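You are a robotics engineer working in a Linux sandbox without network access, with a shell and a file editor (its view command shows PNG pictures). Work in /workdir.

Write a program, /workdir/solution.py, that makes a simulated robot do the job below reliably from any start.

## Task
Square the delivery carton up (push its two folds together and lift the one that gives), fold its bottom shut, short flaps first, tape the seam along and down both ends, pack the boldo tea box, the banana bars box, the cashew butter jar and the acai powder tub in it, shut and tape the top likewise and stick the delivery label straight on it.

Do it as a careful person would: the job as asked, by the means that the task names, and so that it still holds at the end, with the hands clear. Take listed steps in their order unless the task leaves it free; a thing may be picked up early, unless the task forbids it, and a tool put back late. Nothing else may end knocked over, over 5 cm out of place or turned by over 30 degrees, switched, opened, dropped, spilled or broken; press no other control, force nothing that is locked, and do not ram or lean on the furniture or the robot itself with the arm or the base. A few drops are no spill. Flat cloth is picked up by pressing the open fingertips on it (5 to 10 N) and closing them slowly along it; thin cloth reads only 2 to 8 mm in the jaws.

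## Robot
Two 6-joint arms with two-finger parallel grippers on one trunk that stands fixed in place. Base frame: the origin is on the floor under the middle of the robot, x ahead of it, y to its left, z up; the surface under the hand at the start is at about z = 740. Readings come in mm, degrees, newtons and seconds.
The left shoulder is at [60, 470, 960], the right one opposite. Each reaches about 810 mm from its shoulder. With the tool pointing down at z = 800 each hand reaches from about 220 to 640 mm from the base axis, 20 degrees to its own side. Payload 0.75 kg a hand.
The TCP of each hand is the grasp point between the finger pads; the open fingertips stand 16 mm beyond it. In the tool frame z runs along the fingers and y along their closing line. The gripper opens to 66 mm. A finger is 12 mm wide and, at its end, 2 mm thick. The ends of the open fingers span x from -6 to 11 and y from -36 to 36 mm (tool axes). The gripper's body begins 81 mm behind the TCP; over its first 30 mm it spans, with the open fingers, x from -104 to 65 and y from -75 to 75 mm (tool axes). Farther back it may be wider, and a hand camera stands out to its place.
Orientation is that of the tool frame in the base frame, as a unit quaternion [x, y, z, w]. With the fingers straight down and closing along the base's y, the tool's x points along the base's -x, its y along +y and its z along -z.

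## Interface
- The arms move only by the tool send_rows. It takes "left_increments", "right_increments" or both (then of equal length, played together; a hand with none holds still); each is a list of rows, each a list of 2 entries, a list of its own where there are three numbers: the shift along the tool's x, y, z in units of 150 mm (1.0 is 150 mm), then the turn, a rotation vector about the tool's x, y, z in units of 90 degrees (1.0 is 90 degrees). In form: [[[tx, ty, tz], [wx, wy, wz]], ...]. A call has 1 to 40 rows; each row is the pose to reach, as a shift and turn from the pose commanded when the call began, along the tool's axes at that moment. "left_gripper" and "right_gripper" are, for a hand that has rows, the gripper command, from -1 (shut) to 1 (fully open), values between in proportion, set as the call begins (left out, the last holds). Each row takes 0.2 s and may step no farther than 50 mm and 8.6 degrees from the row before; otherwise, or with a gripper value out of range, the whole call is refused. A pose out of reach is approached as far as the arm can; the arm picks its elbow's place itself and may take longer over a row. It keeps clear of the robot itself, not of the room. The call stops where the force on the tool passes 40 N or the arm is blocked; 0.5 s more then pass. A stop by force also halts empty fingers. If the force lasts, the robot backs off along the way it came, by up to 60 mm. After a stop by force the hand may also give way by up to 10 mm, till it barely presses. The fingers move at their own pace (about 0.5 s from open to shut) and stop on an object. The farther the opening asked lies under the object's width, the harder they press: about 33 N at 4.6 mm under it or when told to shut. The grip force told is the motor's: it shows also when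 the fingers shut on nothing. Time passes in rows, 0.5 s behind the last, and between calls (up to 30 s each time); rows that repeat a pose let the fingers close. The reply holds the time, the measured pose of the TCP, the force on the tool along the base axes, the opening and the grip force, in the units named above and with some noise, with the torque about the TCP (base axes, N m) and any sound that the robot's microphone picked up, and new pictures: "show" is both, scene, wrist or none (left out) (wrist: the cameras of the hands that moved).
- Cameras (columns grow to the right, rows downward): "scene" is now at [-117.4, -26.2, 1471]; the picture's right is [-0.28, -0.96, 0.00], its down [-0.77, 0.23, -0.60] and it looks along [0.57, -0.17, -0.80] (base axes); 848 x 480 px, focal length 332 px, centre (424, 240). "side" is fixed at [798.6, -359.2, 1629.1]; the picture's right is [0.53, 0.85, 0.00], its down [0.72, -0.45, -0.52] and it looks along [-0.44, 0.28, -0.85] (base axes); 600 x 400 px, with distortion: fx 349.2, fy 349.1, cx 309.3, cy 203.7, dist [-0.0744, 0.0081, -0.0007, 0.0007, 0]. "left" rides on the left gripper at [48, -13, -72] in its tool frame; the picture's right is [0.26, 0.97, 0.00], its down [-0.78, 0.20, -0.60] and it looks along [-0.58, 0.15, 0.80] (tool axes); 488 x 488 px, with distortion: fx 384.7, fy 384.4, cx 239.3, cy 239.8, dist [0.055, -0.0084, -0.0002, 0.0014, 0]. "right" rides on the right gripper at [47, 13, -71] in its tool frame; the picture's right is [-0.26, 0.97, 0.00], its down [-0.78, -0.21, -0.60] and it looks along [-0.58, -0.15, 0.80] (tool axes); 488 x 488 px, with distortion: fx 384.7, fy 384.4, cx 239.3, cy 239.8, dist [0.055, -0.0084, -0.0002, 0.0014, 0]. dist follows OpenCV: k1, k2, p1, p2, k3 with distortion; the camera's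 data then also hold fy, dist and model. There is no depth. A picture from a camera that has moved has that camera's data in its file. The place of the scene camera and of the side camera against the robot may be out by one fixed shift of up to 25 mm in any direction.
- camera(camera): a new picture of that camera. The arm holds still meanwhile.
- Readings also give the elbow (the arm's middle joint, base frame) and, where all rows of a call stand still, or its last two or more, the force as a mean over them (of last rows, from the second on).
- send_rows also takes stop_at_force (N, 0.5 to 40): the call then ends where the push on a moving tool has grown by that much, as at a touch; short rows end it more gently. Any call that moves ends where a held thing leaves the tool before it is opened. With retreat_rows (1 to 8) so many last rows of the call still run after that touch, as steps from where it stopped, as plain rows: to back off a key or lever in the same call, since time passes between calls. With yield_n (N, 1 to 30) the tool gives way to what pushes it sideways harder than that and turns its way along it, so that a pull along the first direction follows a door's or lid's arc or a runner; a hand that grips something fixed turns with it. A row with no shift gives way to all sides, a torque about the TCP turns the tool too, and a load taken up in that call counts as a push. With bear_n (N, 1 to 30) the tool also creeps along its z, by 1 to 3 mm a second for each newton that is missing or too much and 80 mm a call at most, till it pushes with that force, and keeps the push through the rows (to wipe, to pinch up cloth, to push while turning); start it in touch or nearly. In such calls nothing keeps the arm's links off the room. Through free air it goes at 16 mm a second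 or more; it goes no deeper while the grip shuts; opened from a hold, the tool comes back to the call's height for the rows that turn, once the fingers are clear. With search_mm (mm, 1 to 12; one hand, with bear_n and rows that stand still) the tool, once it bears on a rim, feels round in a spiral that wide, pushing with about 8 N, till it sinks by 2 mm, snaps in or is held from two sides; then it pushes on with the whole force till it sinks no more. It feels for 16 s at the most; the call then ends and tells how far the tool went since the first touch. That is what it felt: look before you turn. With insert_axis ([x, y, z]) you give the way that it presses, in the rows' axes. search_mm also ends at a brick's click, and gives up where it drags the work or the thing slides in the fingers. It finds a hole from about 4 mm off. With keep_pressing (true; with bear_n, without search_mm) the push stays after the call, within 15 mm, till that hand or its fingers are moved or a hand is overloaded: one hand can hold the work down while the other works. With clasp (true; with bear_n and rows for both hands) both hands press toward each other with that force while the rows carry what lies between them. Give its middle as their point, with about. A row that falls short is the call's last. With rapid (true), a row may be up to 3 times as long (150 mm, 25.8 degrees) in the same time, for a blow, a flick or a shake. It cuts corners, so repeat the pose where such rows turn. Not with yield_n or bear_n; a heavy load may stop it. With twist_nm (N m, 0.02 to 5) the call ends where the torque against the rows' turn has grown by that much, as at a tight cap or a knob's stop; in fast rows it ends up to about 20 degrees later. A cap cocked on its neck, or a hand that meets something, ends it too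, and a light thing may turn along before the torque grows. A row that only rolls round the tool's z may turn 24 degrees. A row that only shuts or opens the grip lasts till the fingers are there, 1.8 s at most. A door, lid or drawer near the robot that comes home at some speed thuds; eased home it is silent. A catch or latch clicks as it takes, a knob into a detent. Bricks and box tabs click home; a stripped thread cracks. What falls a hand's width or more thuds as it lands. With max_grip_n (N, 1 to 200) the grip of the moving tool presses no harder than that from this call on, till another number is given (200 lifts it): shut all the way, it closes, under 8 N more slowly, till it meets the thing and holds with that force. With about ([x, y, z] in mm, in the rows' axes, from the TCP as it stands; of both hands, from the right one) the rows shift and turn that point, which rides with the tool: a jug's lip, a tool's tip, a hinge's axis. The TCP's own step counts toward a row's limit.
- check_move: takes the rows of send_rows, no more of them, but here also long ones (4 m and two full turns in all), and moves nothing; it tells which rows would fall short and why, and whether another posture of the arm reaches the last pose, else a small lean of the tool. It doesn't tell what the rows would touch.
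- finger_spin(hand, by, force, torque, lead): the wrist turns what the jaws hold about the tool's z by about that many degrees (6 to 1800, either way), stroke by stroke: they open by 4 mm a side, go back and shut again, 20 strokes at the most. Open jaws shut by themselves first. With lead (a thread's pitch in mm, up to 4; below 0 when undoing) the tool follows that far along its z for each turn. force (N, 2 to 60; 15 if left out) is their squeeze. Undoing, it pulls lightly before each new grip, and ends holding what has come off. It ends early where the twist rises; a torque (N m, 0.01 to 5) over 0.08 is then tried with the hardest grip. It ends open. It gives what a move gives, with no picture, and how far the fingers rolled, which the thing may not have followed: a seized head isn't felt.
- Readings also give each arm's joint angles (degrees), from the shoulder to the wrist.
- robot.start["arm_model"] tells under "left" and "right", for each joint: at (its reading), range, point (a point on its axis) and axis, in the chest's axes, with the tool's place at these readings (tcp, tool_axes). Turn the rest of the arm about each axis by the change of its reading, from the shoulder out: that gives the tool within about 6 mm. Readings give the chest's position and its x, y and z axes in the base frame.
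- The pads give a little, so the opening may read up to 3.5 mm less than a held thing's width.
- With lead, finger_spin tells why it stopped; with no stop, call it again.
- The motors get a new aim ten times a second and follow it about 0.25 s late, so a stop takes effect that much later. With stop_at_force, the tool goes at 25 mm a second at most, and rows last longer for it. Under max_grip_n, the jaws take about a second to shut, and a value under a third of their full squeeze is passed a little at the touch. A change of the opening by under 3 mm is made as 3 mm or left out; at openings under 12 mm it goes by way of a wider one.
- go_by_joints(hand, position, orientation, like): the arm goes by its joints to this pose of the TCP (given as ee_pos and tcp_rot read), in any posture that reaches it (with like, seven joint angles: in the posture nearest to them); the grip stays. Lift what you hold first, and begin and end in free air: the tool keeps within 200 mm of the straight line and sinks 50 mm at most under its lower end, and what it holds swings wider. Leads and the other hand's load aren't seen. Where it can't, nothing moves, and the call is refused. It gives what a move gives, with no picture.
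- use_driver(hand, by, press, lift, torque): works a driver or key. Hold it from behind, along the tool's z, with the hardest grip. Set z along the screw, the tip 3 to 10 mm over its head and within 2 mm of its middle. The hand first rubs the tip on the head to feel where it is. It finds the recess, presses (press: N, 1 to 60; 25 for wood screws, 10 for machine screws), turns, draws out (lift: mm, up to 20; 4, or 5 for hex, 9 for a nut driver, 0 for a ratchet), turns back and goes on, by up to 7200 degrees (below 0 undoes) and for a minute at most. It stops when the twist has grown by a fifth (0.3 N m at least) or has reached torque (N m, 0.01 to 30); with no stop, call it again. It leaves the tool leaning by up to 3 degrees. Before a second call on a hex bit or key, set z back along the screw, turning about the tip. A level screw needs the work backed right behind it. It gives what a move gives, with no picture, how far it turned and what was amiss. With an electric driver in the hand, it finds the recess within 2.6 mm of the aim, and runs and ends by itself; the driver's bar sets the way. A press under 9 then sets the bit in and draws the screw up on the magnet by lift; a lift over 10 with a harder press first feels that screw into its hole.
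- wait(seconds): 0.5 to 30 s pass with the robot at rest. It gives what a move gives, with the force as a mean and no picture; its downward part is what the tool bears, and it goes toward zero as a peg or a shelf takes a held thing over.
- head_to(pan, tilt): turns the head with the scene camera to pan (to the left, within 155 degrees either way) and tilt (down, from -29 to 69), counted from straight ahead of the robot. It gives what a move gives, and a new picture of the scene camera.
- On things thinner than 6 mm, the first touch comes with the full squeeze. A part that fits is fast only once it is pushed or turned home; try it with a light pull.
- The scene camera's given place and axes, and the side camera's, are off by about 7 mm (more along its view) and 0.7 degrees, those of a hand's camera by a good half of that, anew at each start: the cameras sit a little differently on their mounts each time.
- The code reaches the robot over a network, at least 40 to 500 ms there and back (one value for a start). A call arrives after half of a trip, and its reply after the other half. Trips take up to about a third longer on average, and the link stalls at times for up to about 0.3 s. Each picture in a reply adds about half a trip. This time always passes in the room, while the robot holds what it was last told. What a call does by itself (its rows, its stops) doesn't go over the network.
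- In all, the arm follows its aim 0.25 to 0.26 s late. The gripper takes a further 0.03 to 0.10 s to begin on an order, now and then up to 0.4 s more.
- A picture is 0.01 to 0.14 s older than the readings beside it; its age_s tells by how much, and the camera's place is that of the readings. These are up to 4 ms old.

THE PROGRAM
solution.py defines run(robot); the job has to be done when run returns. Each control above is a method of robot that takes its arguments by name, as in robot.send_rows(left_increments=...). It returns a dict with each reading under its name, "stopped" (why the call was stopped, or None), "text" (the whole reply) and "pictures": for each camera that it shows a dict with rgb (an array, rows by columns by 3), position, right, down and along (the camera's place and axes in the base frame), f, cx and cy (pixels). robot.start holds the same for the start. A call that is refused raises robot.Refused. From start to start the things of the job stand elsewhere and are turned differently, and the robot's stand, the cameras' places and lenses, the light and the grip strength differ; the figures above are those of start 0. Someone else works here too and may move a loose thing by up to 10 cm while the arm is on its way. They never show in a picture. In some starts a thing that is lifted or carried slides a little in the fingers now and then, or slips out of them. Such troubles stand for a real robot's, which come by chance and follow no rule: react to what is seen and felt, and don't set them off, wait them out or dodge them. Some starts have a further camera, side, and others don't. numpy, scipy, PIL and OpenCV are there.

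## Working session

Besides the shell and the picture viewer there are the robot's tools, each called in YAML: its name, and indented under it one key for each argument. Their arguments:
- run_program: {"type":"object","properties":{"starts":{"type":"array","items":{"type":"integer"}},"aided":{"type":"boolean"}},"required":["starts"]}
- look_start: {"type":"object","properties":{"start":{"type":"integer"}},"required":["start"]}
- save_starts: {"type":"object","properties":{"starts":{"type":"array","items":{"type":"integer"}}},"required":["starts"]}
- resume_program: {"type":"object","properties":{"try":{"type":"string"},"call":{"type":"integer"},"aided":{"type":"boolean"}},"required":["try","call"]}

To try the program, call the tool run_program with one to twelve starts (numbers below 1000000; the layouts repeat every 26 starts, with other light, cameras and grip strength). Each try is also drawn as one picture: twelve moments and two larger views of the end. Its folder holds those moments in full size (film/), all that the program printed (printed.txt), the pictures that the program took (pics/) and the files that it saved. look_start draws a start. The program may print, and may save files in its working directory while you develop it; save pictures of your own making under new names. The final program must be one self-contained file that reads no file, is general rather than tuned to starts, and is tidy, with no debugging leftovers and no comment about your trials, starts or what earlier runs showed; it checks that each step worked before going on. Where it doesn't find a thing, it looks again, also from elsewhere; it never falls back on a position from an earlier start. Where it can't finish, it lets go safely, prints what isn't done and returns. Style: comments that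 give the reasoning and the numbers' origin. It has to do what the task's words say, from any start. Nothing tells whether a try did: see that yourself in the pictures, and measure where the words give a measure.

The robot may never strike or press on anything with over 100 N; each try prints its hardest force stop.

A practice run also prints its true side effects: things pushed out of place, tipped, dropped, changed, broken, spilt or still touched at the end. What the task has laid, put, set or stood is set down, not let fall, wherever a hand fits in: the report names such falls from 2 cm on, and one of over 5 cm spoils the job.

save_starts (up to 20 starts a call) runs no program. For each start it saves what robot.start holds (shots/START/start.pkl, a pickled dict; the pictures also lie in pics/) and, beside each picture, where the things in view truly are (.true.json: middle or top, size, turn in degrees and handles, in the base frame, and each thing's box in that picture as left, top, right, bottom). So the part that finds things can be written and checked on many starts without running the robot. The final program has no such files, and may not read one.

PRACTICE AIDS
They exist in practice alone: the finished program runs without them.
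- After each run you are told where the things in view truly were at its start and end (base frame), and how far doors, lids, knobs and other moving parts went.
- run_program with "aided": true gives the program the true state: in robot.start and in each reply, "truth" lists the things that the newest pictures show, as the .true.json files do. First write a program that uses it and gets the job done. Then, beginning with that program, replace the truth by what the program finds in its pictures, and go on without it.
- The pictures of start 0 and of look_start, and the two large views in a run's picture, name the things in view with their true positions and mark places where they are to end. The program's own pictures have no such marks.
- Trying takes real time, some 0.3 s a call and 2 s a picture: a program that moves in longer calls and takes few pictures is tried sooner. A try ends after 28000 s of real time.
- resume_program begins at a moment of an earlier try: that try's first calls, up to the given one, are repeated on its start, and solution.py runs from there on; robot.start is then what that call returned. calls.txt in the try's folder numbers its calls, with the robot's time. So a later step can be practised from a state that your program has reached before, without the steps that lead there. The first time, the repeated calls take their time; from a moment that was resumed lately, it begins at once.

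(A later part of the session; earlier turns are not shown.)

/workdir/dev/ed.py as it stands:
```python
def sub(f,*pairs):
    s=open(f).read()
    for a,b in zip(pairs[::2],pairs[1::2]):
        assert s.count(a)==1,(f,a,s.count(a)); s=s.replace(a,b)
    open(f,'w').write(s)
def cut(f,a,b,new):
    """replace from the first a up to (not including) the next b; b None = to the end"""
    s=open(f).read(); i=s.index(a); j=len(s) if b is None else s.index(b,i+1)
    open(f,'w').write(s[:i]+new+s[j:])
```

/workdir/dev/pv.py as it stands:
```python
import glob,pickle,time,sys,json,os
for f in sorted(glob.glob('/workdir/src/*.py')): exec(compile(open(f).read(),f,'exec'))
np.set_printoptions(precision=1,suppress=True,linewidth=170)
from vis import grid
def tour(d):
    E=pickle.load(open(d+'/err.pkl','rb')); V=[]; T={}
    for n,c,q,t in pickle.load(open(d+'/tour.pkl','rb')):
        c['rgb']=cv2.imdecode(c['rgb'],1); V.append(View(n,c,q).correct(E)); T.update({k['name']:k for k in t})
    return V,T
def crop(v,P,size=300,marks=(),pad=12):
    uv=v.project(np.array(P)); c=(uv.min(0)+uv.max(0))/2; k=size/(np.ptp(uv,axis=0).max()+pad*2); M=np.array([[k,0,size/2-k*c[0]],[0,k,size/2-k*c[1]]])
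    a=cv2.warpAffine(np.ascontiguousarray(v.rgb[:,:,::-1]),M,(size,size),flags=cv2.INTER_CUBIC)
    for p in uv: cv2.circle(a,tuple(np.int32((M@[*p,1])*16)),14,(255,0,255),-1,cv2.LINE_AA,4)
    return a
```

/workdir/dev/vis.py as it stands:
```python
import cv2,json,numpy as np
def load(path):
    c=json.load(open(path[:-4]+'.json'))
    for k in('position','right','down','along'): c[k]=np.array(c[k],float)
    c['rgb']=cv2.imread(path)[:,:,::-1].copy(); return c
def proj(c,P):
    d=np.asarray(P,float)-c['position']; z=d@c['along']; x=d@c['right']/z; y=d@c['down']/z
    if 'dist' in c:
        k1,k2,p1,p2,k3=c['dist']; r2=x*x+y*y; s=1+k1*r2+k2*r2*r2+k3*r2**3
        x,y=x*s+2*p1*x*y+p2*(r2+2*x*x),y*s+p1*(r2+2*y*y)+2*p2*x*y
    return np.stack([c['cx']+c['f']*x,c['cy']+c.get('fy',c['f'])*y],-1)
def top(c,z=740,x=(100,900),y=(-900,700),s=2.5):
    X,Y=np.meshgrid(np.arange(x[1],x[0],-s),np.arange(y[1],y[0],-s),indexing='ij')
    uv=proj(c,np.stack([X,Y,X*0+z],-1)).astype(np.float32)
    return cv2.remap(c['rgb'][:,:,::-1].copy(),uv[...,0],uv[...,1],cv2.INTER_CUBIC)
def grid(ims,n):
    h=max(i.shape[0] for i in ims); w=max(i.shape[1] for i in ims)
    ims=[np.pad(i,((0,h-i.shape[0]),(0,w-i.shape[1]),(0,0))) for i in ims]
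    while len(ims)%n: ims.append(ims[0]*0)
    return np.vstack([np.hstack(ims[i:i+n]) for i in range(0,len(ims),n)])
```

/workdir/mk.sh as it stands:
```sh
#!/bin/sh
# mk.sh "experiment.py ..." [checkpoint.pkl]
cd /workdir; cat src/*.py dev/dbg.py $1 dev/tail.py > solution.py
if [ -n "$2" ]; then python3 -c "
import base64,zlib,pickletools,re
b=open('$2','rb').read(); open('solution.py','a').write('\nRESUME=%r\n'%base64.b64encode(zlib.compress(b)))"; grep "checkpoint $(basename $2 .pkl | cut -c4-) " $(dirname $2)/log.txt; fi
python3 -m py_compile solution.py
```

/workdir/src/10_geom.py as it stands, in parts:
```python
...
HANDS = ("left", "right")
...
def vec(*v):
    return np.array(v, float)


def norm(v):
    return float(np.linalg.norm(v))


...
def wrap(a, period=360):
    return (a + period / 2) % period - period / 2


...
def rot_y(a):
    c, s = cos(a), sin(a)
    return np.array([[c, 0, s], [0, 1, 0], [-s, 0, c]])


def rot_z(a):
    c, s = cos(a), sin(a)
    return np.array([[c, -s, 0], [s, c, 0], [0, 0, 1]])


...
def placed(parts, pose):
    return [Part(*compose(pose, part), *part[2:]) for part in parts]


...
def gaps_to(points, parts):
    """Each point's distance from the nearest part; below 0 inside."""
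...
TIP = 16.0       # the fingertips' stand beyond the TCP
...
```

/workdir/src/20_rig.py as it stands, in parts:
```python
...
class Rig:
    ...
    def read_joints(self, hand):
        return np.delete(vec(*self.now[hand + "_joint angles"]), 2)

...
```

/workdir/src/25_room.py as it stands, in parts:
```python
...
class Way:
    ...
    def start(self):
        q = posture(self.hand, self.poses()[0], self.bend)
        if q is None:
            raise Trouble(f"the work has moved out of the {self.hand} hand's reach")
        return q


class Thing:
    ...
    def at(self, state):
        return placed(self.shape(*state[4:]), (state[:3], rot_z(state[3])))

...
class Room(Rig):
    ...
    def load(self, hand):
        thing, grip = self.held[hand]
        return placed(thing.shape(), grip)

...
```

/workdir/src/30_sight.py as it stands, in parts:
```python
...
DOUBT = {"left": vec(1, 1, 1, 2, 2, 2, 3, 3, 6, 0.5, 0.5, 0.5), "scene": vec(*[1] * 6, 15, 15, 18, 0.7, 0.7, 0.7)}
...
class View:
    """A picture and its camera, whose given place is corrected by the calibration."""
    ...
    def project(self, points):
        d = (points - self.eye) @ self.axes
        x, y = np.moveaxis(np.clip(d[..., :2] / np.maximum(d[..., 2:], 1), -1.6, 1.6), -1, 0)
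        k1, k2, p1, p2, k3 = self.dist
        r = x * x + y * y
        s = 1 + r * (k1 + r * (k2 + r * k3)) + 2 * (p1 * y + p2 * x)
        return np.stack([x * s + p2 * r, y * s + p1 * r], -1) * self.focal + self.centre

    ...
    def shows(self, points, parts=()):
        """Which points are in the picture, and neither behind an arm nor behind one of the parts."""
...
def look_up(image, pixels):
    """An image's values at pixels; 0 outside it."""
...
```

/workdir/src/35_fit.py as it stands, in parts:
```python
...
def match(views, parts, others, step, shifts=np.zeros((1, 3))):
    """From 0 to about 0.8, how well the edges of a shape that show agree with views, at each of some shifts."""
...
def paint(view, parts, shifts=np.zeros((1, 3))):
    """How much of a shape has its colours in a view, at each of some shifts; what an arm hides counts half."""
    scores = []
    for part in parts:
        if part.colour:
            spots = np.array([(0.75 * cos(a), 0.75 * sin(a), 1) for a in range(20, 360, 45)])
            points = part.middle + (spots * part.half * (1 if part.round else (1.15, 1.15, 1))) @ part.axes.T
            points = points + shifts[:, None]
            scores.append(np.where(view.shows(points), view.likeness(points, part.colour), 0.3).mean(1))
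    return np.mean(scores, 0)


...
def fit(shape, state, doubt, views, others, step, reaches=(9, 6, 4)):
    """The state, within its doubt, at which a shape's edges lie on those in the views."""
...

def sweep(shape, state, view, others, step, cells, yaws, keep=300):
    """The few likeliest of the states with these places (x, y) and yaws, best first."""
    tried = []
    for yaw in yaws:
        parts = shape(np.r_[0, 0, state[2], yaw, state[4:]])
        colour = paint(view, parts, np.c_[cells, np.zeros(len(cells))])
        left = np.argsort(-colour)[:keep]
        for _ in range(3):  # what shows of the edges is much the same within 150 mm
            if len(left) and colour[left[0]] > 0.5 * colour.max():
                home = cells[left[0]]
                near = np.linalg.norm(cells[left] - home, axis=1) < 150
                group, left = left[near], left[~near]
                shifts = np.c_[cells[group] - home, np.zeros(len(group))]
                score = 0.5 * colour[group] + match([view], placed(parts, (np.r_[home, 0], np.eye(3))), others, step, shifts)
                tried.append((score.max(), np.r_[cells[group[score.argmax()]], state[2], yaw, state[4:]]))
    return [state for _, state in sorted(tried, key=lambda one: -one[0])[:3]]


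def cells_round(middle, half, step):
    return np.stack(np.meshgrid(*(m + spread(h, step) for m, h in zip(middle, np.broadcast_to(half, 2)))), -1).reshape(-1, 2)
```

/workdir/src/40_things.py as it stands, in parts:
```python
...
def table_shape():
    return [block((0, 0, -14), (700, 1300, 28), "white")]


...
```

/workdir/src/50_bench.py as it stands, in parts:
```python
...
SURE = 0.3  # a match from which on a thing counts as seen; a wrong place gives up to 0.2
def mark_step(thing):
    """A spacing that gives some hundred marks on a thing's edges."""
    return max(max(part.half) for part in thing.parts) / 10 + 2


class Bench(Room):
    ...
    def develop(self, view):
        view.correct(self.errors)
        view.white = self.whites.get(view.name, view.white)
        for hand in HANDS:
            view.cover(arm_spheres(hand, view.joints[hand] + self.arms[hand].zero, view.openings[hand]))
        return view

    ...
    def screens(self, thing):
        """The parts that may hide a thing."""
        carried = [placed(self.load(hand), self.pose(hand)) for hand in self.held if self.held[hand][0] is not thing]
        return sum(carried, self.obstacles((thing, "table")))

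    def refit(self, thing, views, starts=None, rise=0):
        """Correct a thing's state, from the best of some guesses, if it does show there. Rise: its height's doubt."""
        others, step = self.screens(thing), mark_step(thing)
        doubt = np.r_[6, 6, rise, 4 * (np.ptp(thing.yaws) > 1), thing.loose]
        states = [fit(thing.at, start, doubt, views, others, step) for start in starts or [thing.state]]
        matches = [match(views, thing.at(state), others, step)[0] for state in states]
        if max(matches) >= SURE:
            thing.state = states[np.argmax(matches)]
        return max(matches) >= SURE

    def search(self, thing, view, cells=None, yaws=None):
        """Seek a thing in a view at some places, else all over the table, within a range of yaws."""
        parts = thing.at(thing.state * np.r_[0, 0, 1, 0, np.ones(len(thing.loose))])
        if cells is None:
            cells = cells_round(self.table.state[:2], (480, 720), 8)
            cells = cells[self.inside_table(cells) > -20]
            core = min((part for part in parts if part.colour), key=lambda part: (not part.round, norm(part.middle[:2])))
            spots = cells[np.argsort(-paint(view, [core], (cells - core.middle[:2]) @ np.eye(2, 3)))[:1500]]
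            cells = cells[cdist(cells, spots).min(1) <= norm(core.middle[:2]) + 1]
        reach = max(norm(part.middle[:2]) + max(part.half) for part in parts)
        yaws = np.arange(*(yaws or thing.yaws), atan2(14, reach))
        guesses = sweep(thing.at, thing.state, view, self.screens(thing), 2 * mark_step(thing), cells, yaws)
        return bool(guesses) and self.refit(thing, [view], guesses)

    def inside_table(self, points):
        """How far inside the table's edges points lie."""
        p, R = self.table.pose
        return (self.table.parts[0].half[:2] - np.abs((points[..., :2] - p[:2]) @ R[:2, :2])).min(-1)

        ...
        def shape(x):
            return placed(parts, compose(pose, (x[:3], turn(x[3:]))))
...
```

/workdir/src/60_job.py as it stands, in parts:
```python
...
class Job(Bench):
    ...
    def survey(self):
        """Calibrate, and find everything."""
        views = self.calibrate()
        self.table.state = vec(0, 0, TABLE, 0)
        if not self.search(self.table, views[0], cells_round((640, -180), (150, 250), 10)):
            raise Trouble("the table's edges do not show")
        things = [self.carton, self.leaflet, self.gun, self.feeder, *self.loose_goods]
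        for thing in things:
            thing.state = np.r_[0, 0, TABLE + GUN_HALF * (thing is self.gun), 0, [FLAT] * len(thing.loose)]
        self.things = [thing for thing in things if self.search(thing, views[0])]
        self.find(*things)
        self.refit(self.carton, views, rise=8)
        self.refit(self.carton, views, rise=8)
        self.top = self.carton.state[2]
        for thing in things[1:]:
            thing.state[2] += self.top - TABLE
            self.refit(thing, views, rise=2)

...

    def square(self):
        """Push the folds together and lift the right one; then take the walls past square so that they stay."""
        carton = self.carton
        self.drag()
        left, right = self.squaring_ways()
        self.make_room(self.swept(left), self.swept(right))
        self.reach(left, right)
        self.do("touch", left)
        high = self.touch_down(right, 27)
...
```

```bash
cd /workdir && python3 - <<'E'
import sys; sys.path.insert(0,'dev')
s=open('src/60_job.py').read()
s=s.replace('''    def square(self):''','''    def span(self):
        """How far apart the left fingertips and the lower right one are."""
        (a, A), (b, B) = map(self.pose, HANDS)
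        return norm(a + TIP * A[:, 2] - (b + TIP * B[:, 2] - 26 * np.sign(B[2, 1]) * B[:, 1]))

    def square(self):''')
open('src/60_job.py','w').write(s)
E
cat dev/ed.py; mkdir -p old/dev && mv dev/e[0-9]*.py dev/c[0-9].py dev/f[23l].py dev/fit*.py dev/{ba,base,clasp,gunplan,hand,kin,lb,lib0,pk,pk0,sfm,sq,t2,tp,dbg,tail}.py old/dev/ && mv dry.py mk.sh old/
cat > dev/layouts.py <<'E'
"""perception on the 26 start pictures -> data/layouts.pkl for dry runs"""
from pv import *
import pv
NAMES={'carton':'delivery carton','tape gun':'green tape gun'}
def true_state(name,T):
    t=T.get(NAMES.get(name,name))
    if name=='label feeder' and not t and 'delivery label' in T:
        t=T['delivery label']; return vec(*(vec(*t['centre'])+rot_z(t['yaw']+90)@X*25)[:2],740,t['yaw']+90)
    if not t: return None
    c,y=vec(*t['centre']),t['yaw']
    if name=='tape gun': return vec(*(c+rot_z(y)@vec(-45,-18,0)),y)
    if name=='label feeder': y+=90
    if name=='leaflet': y+=90; c=c-rot_z(y)@X*97
    return vec(c[0],c[1],740,y,*[2]*(name=='carton'))
if __name__=='__main__':
  out={}
  for s in map(int,sys.argv[1:]):
    class F: start=pickle.load(open(f'/workdir/shots/{s}/start.pkl','rb'))
    T={t['name']:t for f in glob.glob(f'/workdir/shots/{s}/pics/*.true.json') for t in json.load(open(f))['things']}
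    j=Job(F); j.errors={n:np.zeros(12) for n in DOUBT}; t0=time.time()
    v=j.develop(View('scene',F.start['pictures']['scene'],{h:j.read_joints(h) for h in HANDS},{h:66 for h in HANDS}))
    a=cells_round((520,-130),(150,550),10)@np.eye(2,3)+740*Z; t=look_up(v.tones,v.project(a))[v.shows(a)]; v.white=np.median(t[t[:,0]>=np.median(t[:,0])],0)
    j.table.state=vec(0,0,740,0); ok=j.search(j.table,v,cells_round((640,-180),(150,250),10)); m=lambda t:match([v],t.parts,j.screens(t),mark_step(t))[0]
    line='%d table %.2f '%(s,m(j.table)); things=[j.carton,j.leaflet,j.gun,j.feeder,*j.loose_goods]; D=[]
    for t in things: t.state=np.r_[0,0,740+29*(t is j.gun),0,[2]*len(t.loose)]
    found=[t for t in things if j.search(t,v)]
    d=np.median([(true_state(t.name,T)-t.state)[:2] for t in found if true_state(t.name,T) is not None],0); L={'table':j.table.state+np.r_[d,0,0]}
    for t in things:
        g=true_state(t.name,T); line+='| %s '%t.name[:4]+('%.2f'%m(t) if t in found else 'LOST'); t.state[:2]+=d
        if g is not None and t in found:
            e=norm((g-t.state)[:2]); y=0 if getattr(t,'round',0) else wrap(g[3]-t.state[3],np.ptp(t.yaws) if isinstance(t,Good) else 360)
            if e>8 or abs(y)>4: line+=' OFF %.0f %.0f'%(e,y)
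        L[t.name]=g if g is not None else t.state if t in found else None
    print(line,'%.0fs'%(time.time()-t0),flush=True); pickle.dump(L,open(f'/workdir/data/layout{s}.pkl','wb'))
E
cd dev; export OMP_NUM_THREADS=1; (timeout 500 python3 layouts.py $(seq 0 12) > /tmp/l1 2>&1 & timeout 500 python3 layouts.py $(seq 13 25) > /tmp/l2 2>&1; wait); cat /tmp/l1 /tmp/l2
```

```text
def sub(f,*pairs):
    s=open(f).read()
    for a,b in zip(pairs[::2],pairs[1::2]):
        assert s.count(a)==1,(f,a,s.count(a)); s=s.replace(a,b)
    open(f,'w').write(s)
def cut(f,a,b,new):
    """replace from the first a up to (not including) the next b; b None = to the end"""
    s=open(f).read(); i=s.index(a); j=len(s) if b is None else s.index(b,i+1)
    open(f,'w').write(s[:i]+new+s[j:])
0 table 0.32 | cart 0.61| leaf 0.33 OFF 11 0| tape 0.75| labe 0.31 OFF 54 -179| bold 0.63| bana 0.65| cash 0.58| acai 0.52 8s
1 table 0.42 | cart 0.52| leaf LOST| tape 0.69| labe LOST| bold 0.70| bana 0.45 OFF 9 7| cash 0.56| acai LOST 8s
2 table 0.43 | cart 0.57 OFF 10 -0| leaf LOST| tape 0.43| labe 0.53 OFF 12 2| bold 0.60| bana 0.56| cash 0.58| acai 0.57 8s
3 table 0.34 | cart 0.59| leaf 0.46| tape 0.70| labe LOST| bold 0.64| bana 0.64| cash 0.40| acai 0.55 7s
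4 table 0.37 | cart 0.52| leaf 0.31| tape 0.75| labe LOST| bold 0.64| bana 0.70| cash 0.57| acai 0.59 8s
5 table 0.57 | cart 0.58| leaf LOST| tape 0.71| labe 0.58 OFF 12 -178| bold 0.57| bana 0.61| cash 0.58| acai 0.55 8s
6 table -0.02 | cart 0.32| leaf LOST| tape LOST| labe LOST| bold 0.70| bana LOST| cash 0.58| acai LOST 8s
7 table 0.46 | cart 0.53| leaf LOST| tape 0.68| labe 0.54| bold 0.61| bana 0.45| cash 0.55| acai 0.58 6s
8 table 0.38 | cart 0.60| leaf 0.33| tape 0.71| labe 0.54 OFF 8 1| bold 0.44 OFF 557 63| bana 0.63| cash 0.56| acai 0.56 7s
9 table 0.58 | cart 0.61| leaf 0.39| tape 0.75| labe 0.59 OFF 7 85| bold 0.64| bana 0.65| cash 0.58| acai 0.65 8s
10 table 0.46 | cart 0.48| leaf 0.36| tape 0.70| labe 0.31 OFF 396 4| bold 0.62| bana 0.38| cash 0.62| acai 0.44 7s
11 table 0.59 | cart 0.49 OFF 26 -1| leaf LOST| tape 0.71| labe 0.35 OFF 28 6| bold 0.58 OFF 349 -27| bana 0.37 OFF 582 10| cash 0.62 OFF 32 0| acai 0.57 OFF 28 0 7s
12 table 0.31 | cart 0.49 OFF 10 -1| leaf LOST| tape 0.68| labe 0.56| bold 0.55 OFF 9 -3| bana 0.42| cash 0.63| acai 0.52 7s
13 table 0.01 | cart 0.37 OFF 17 1| leaf LOST| tape LOST| labe LOST| bold 0.62 OFF 69 1| bana 0.33 OFF 153 -15| cash LOST| acai LOST 7s
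14 table 0.41 | cart 0.56| leaf 0.35| tape 0.72| labe LOST| bold 0.62| bana 0.71| cash 0.58| acai 0.55 7s
15 table 0.54 | cart 0.58| leaf 0.40| tape 0.69| labe 0.31 OFF 268 -6| bold 0.69| bana 0.44 OFF 5 -7| cash 0.49 OFF 9 0| acai 0.58 7s
16 table 0.42 | cart 0.56| leaf LOST| tape 0.79| labe 0.56| bold 0.69| bana 0.67| cash 0.59| acai 0.58 8s
17 table 0.01 | cart 0.58| leaf LOST| tape LOST| labe LOST| bold 0.56 OFF 3 -5| bana LOST| cash 0.61| acai LOST 7s
Traceback (most recent call last):
  File "/workdir/dev/layouts.py", line 29, in <module>
    g=true_state(t.name,T); line+='| %s '%t.name[:4]+('%.2f'%m(t) if t in found else 'LOST'); t.state[:2]+=d
                                                                                              ^^^^^^^^^^^^^^
numpy._core._exceptions._UFuncOutputCastingError: Cannot cast ufunc 'add' output from dtype('float64') to dtype('int64') with casting rule 'same_kind'
```

```bash
cd /workdir && python3 - <<'E'
import sys; sys.path.insert(0,'dev')
from ed import *
cut('src/35_fit.py','def sweep(','def cells_round','''def sweep(shape, state, view, others, step, cells, yaws):
    """The few likeliest of the states with these places (x, y) and yaws, best first."""
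    tried = []
    for yaw in yaws:
        parts = shape(np.r_[0, 0, state[2], yaw, state[4:]])
        colour = paint(view, parts, cells @ np.eye(2, 3))
        left = np.argsort(-colour)[:300 if np.ptp(colour) else None]
        for _ in range(6):  # what shows of the edges is much the same within 150 mm
            if len(left) and colour[left[0]] > 0.5 * colour.max():
                home = cells[left[0]]
                near = np.abs(cells[left] - home).max(1) < 150 + 50 * (len(left) > 300)
                group, left = left[near], left[~near]
                there = placed(parts, (np.r_[home, 0], np.eye(3)))
                score = 0.5 * colour[group] + match([view], there, others, step, (cells[group] - home) @ np.eye(2, 3))
                tried.append((score.max(), np.r_[cells[group[score.argmax()]], state[2], yaw, state[4:]]))
    best = []
    for _, state in sorted(tried, key=lambda one: -one[0]):
        if len(best) < 4 and all(np.abs(state - other).max() > 20 for other in best):
            best.append(state)
    return best


''')
sub('src/35_fit.py','    return np.mean(scores, 0)','    return np.mean(scores, 0) if scores else np.full(len(shifts), 0.3)')
sub('src/50_bench.py','''        states = [fit(thing.at, start, doubt, views, others, step) for start in starts or [thing.state]]
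        matches = [match(views, thing.at(state), others, step)[0] for state in states]
        if max(matches) >= SURE:
            thing.state = states[np.argmax(matches)]
        return max(matches) >= SURE
''','''        found = []
        for start in starts or [thing.state]:
            state = fit(thing.at, start, doubt, views, others, step)
            edges, colour = match(views, thing.at(state), others, step)[0], paint(views[0], thing.at(state))[0]
            if edges >= SURE and colour >= 0.2:
                found.append((edges + 0.5 * colour, state))
        if found:
            thing.state = max(found, key=lambda one: one[0])[1]
        return bool(found)
''','''            cells = cells[self.inside_table(cells) > -20]
            core = min((part for part in parts if part.colour), key=lambda part: (not part.round, norm(part.middle[:2])))
''','''            free = gaps_to(np.c_[cells, np.full(len(cells), self.top + 30)], self.screens(thing)) > 5
            cells = cells[free & (self.inside_table(cells) > -20)]
            core = min((part for part in parts if part.colour), key=lambda part: (not part.round, norm(part.middle[:2])))
''')
sub('src/40_things.py','(700, 1300, 28), "white")','(700, 1300, 28))')
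sub('src/60_job.py','''        self.things = [thing for thing in things if self.search(thing, views[0])]
''','''            if self.search(thing, views[0]):
                self.things.append(thing)
''')
E
cat > /tmp/m4.py <<'E'
import sys; sys.path.insert(0,'/workdir/dev')
from pv import *
V,T=tour('/workdir/runs/073_start0'); ims=[]
F=(vec(637.3,-260.1,738.1),rot_z(3.9))
s,y=np.meshgrid(np.arange(310,-10,-.7),np.arange(220,-220,-.7),indexing='ij')
P=(np.stack([0*s,y,s],-1)@rot_y(30).T+5*Z)@F[1].T+F[0]
for v in [V[-1]]+sorted(V[:20],key=lambda v:-v.shows(P[::20,::20]).sum())[:1]:
    ims.append(cv2.remap(v.rgb[:,:,::-1].copy(),np.float32(v.project(P)),None,cv2.INTER_CUBIC))
cv2.imwrite('/workdir/v/a.png',grid(ims,2))
E
rm -f v/a.png; python3 /tmp/m4.py
```

```text
(no output)
```

View /workdir/v/a.png

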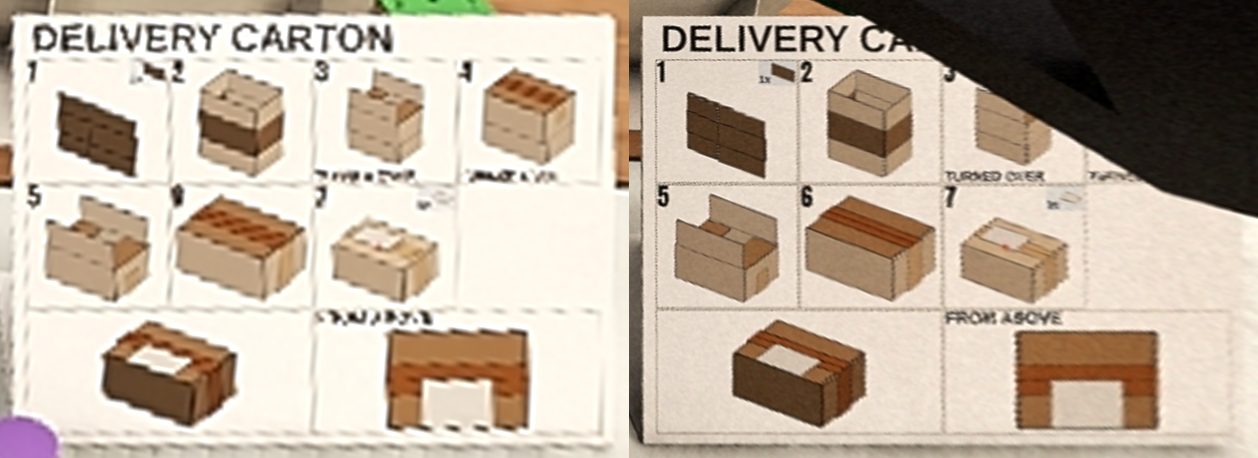

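```bash
cd /workdir && ls && wc -l src/*
```

```text
__pycache__
data
dev
old
pics
pr.sh
runs
sh.py
shots
solution.py
src
start0
v
  227 src/10_geom.py
  197 src/20_rig.py
  256 src/25_room.py
  169 src/30_sight.py
  137 src/35_fit.py
   81 src/40_things.py
  293 src/45_ways.py
  197 src/50_bench.py
  442 src/60_job.py
 1999 total
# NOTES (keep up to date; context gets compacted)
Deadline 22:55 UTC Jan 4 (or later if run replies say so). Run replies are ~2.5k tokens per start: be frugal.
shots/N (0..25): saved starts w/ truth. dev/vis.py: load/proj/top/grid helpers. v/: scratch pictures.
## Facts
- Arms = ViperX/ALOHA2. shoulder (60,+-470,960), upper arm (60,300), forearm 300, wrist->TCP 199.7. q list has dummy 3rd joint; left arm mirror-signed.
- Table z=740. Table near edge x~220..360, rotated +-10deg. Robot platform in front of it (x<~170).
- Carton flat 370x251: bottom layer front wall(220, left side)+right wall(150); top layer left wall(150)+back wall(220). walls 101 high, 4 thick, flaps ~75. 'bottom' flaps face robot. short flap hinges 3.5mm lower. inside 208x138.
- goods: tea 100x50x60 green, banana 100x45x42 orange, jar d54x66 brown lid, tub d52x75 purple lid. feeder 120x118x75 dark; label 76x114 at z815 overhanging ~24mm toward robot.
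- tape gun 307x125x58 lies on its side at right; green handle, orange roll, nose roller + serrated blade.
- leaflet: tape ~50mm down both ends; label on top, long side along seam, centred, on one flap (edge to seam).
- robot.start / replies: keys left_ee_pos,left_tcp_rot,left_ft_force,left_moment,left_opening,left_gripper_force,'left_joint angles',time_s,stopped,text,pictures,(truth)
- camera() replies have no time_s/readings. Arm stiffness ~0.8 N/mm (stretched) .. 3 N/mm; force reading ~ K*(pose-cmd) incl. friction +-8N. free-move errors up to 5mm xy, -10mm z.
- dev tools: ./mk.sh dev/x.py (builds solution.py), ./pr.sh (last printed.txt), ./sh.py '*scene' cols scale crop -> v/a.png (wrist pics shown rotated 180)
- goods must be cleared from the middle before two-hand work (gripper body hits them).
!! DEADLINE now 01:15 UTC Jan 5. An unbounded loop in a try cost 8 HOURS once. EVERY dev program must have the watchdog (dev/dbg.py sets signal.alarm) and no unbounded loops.
```

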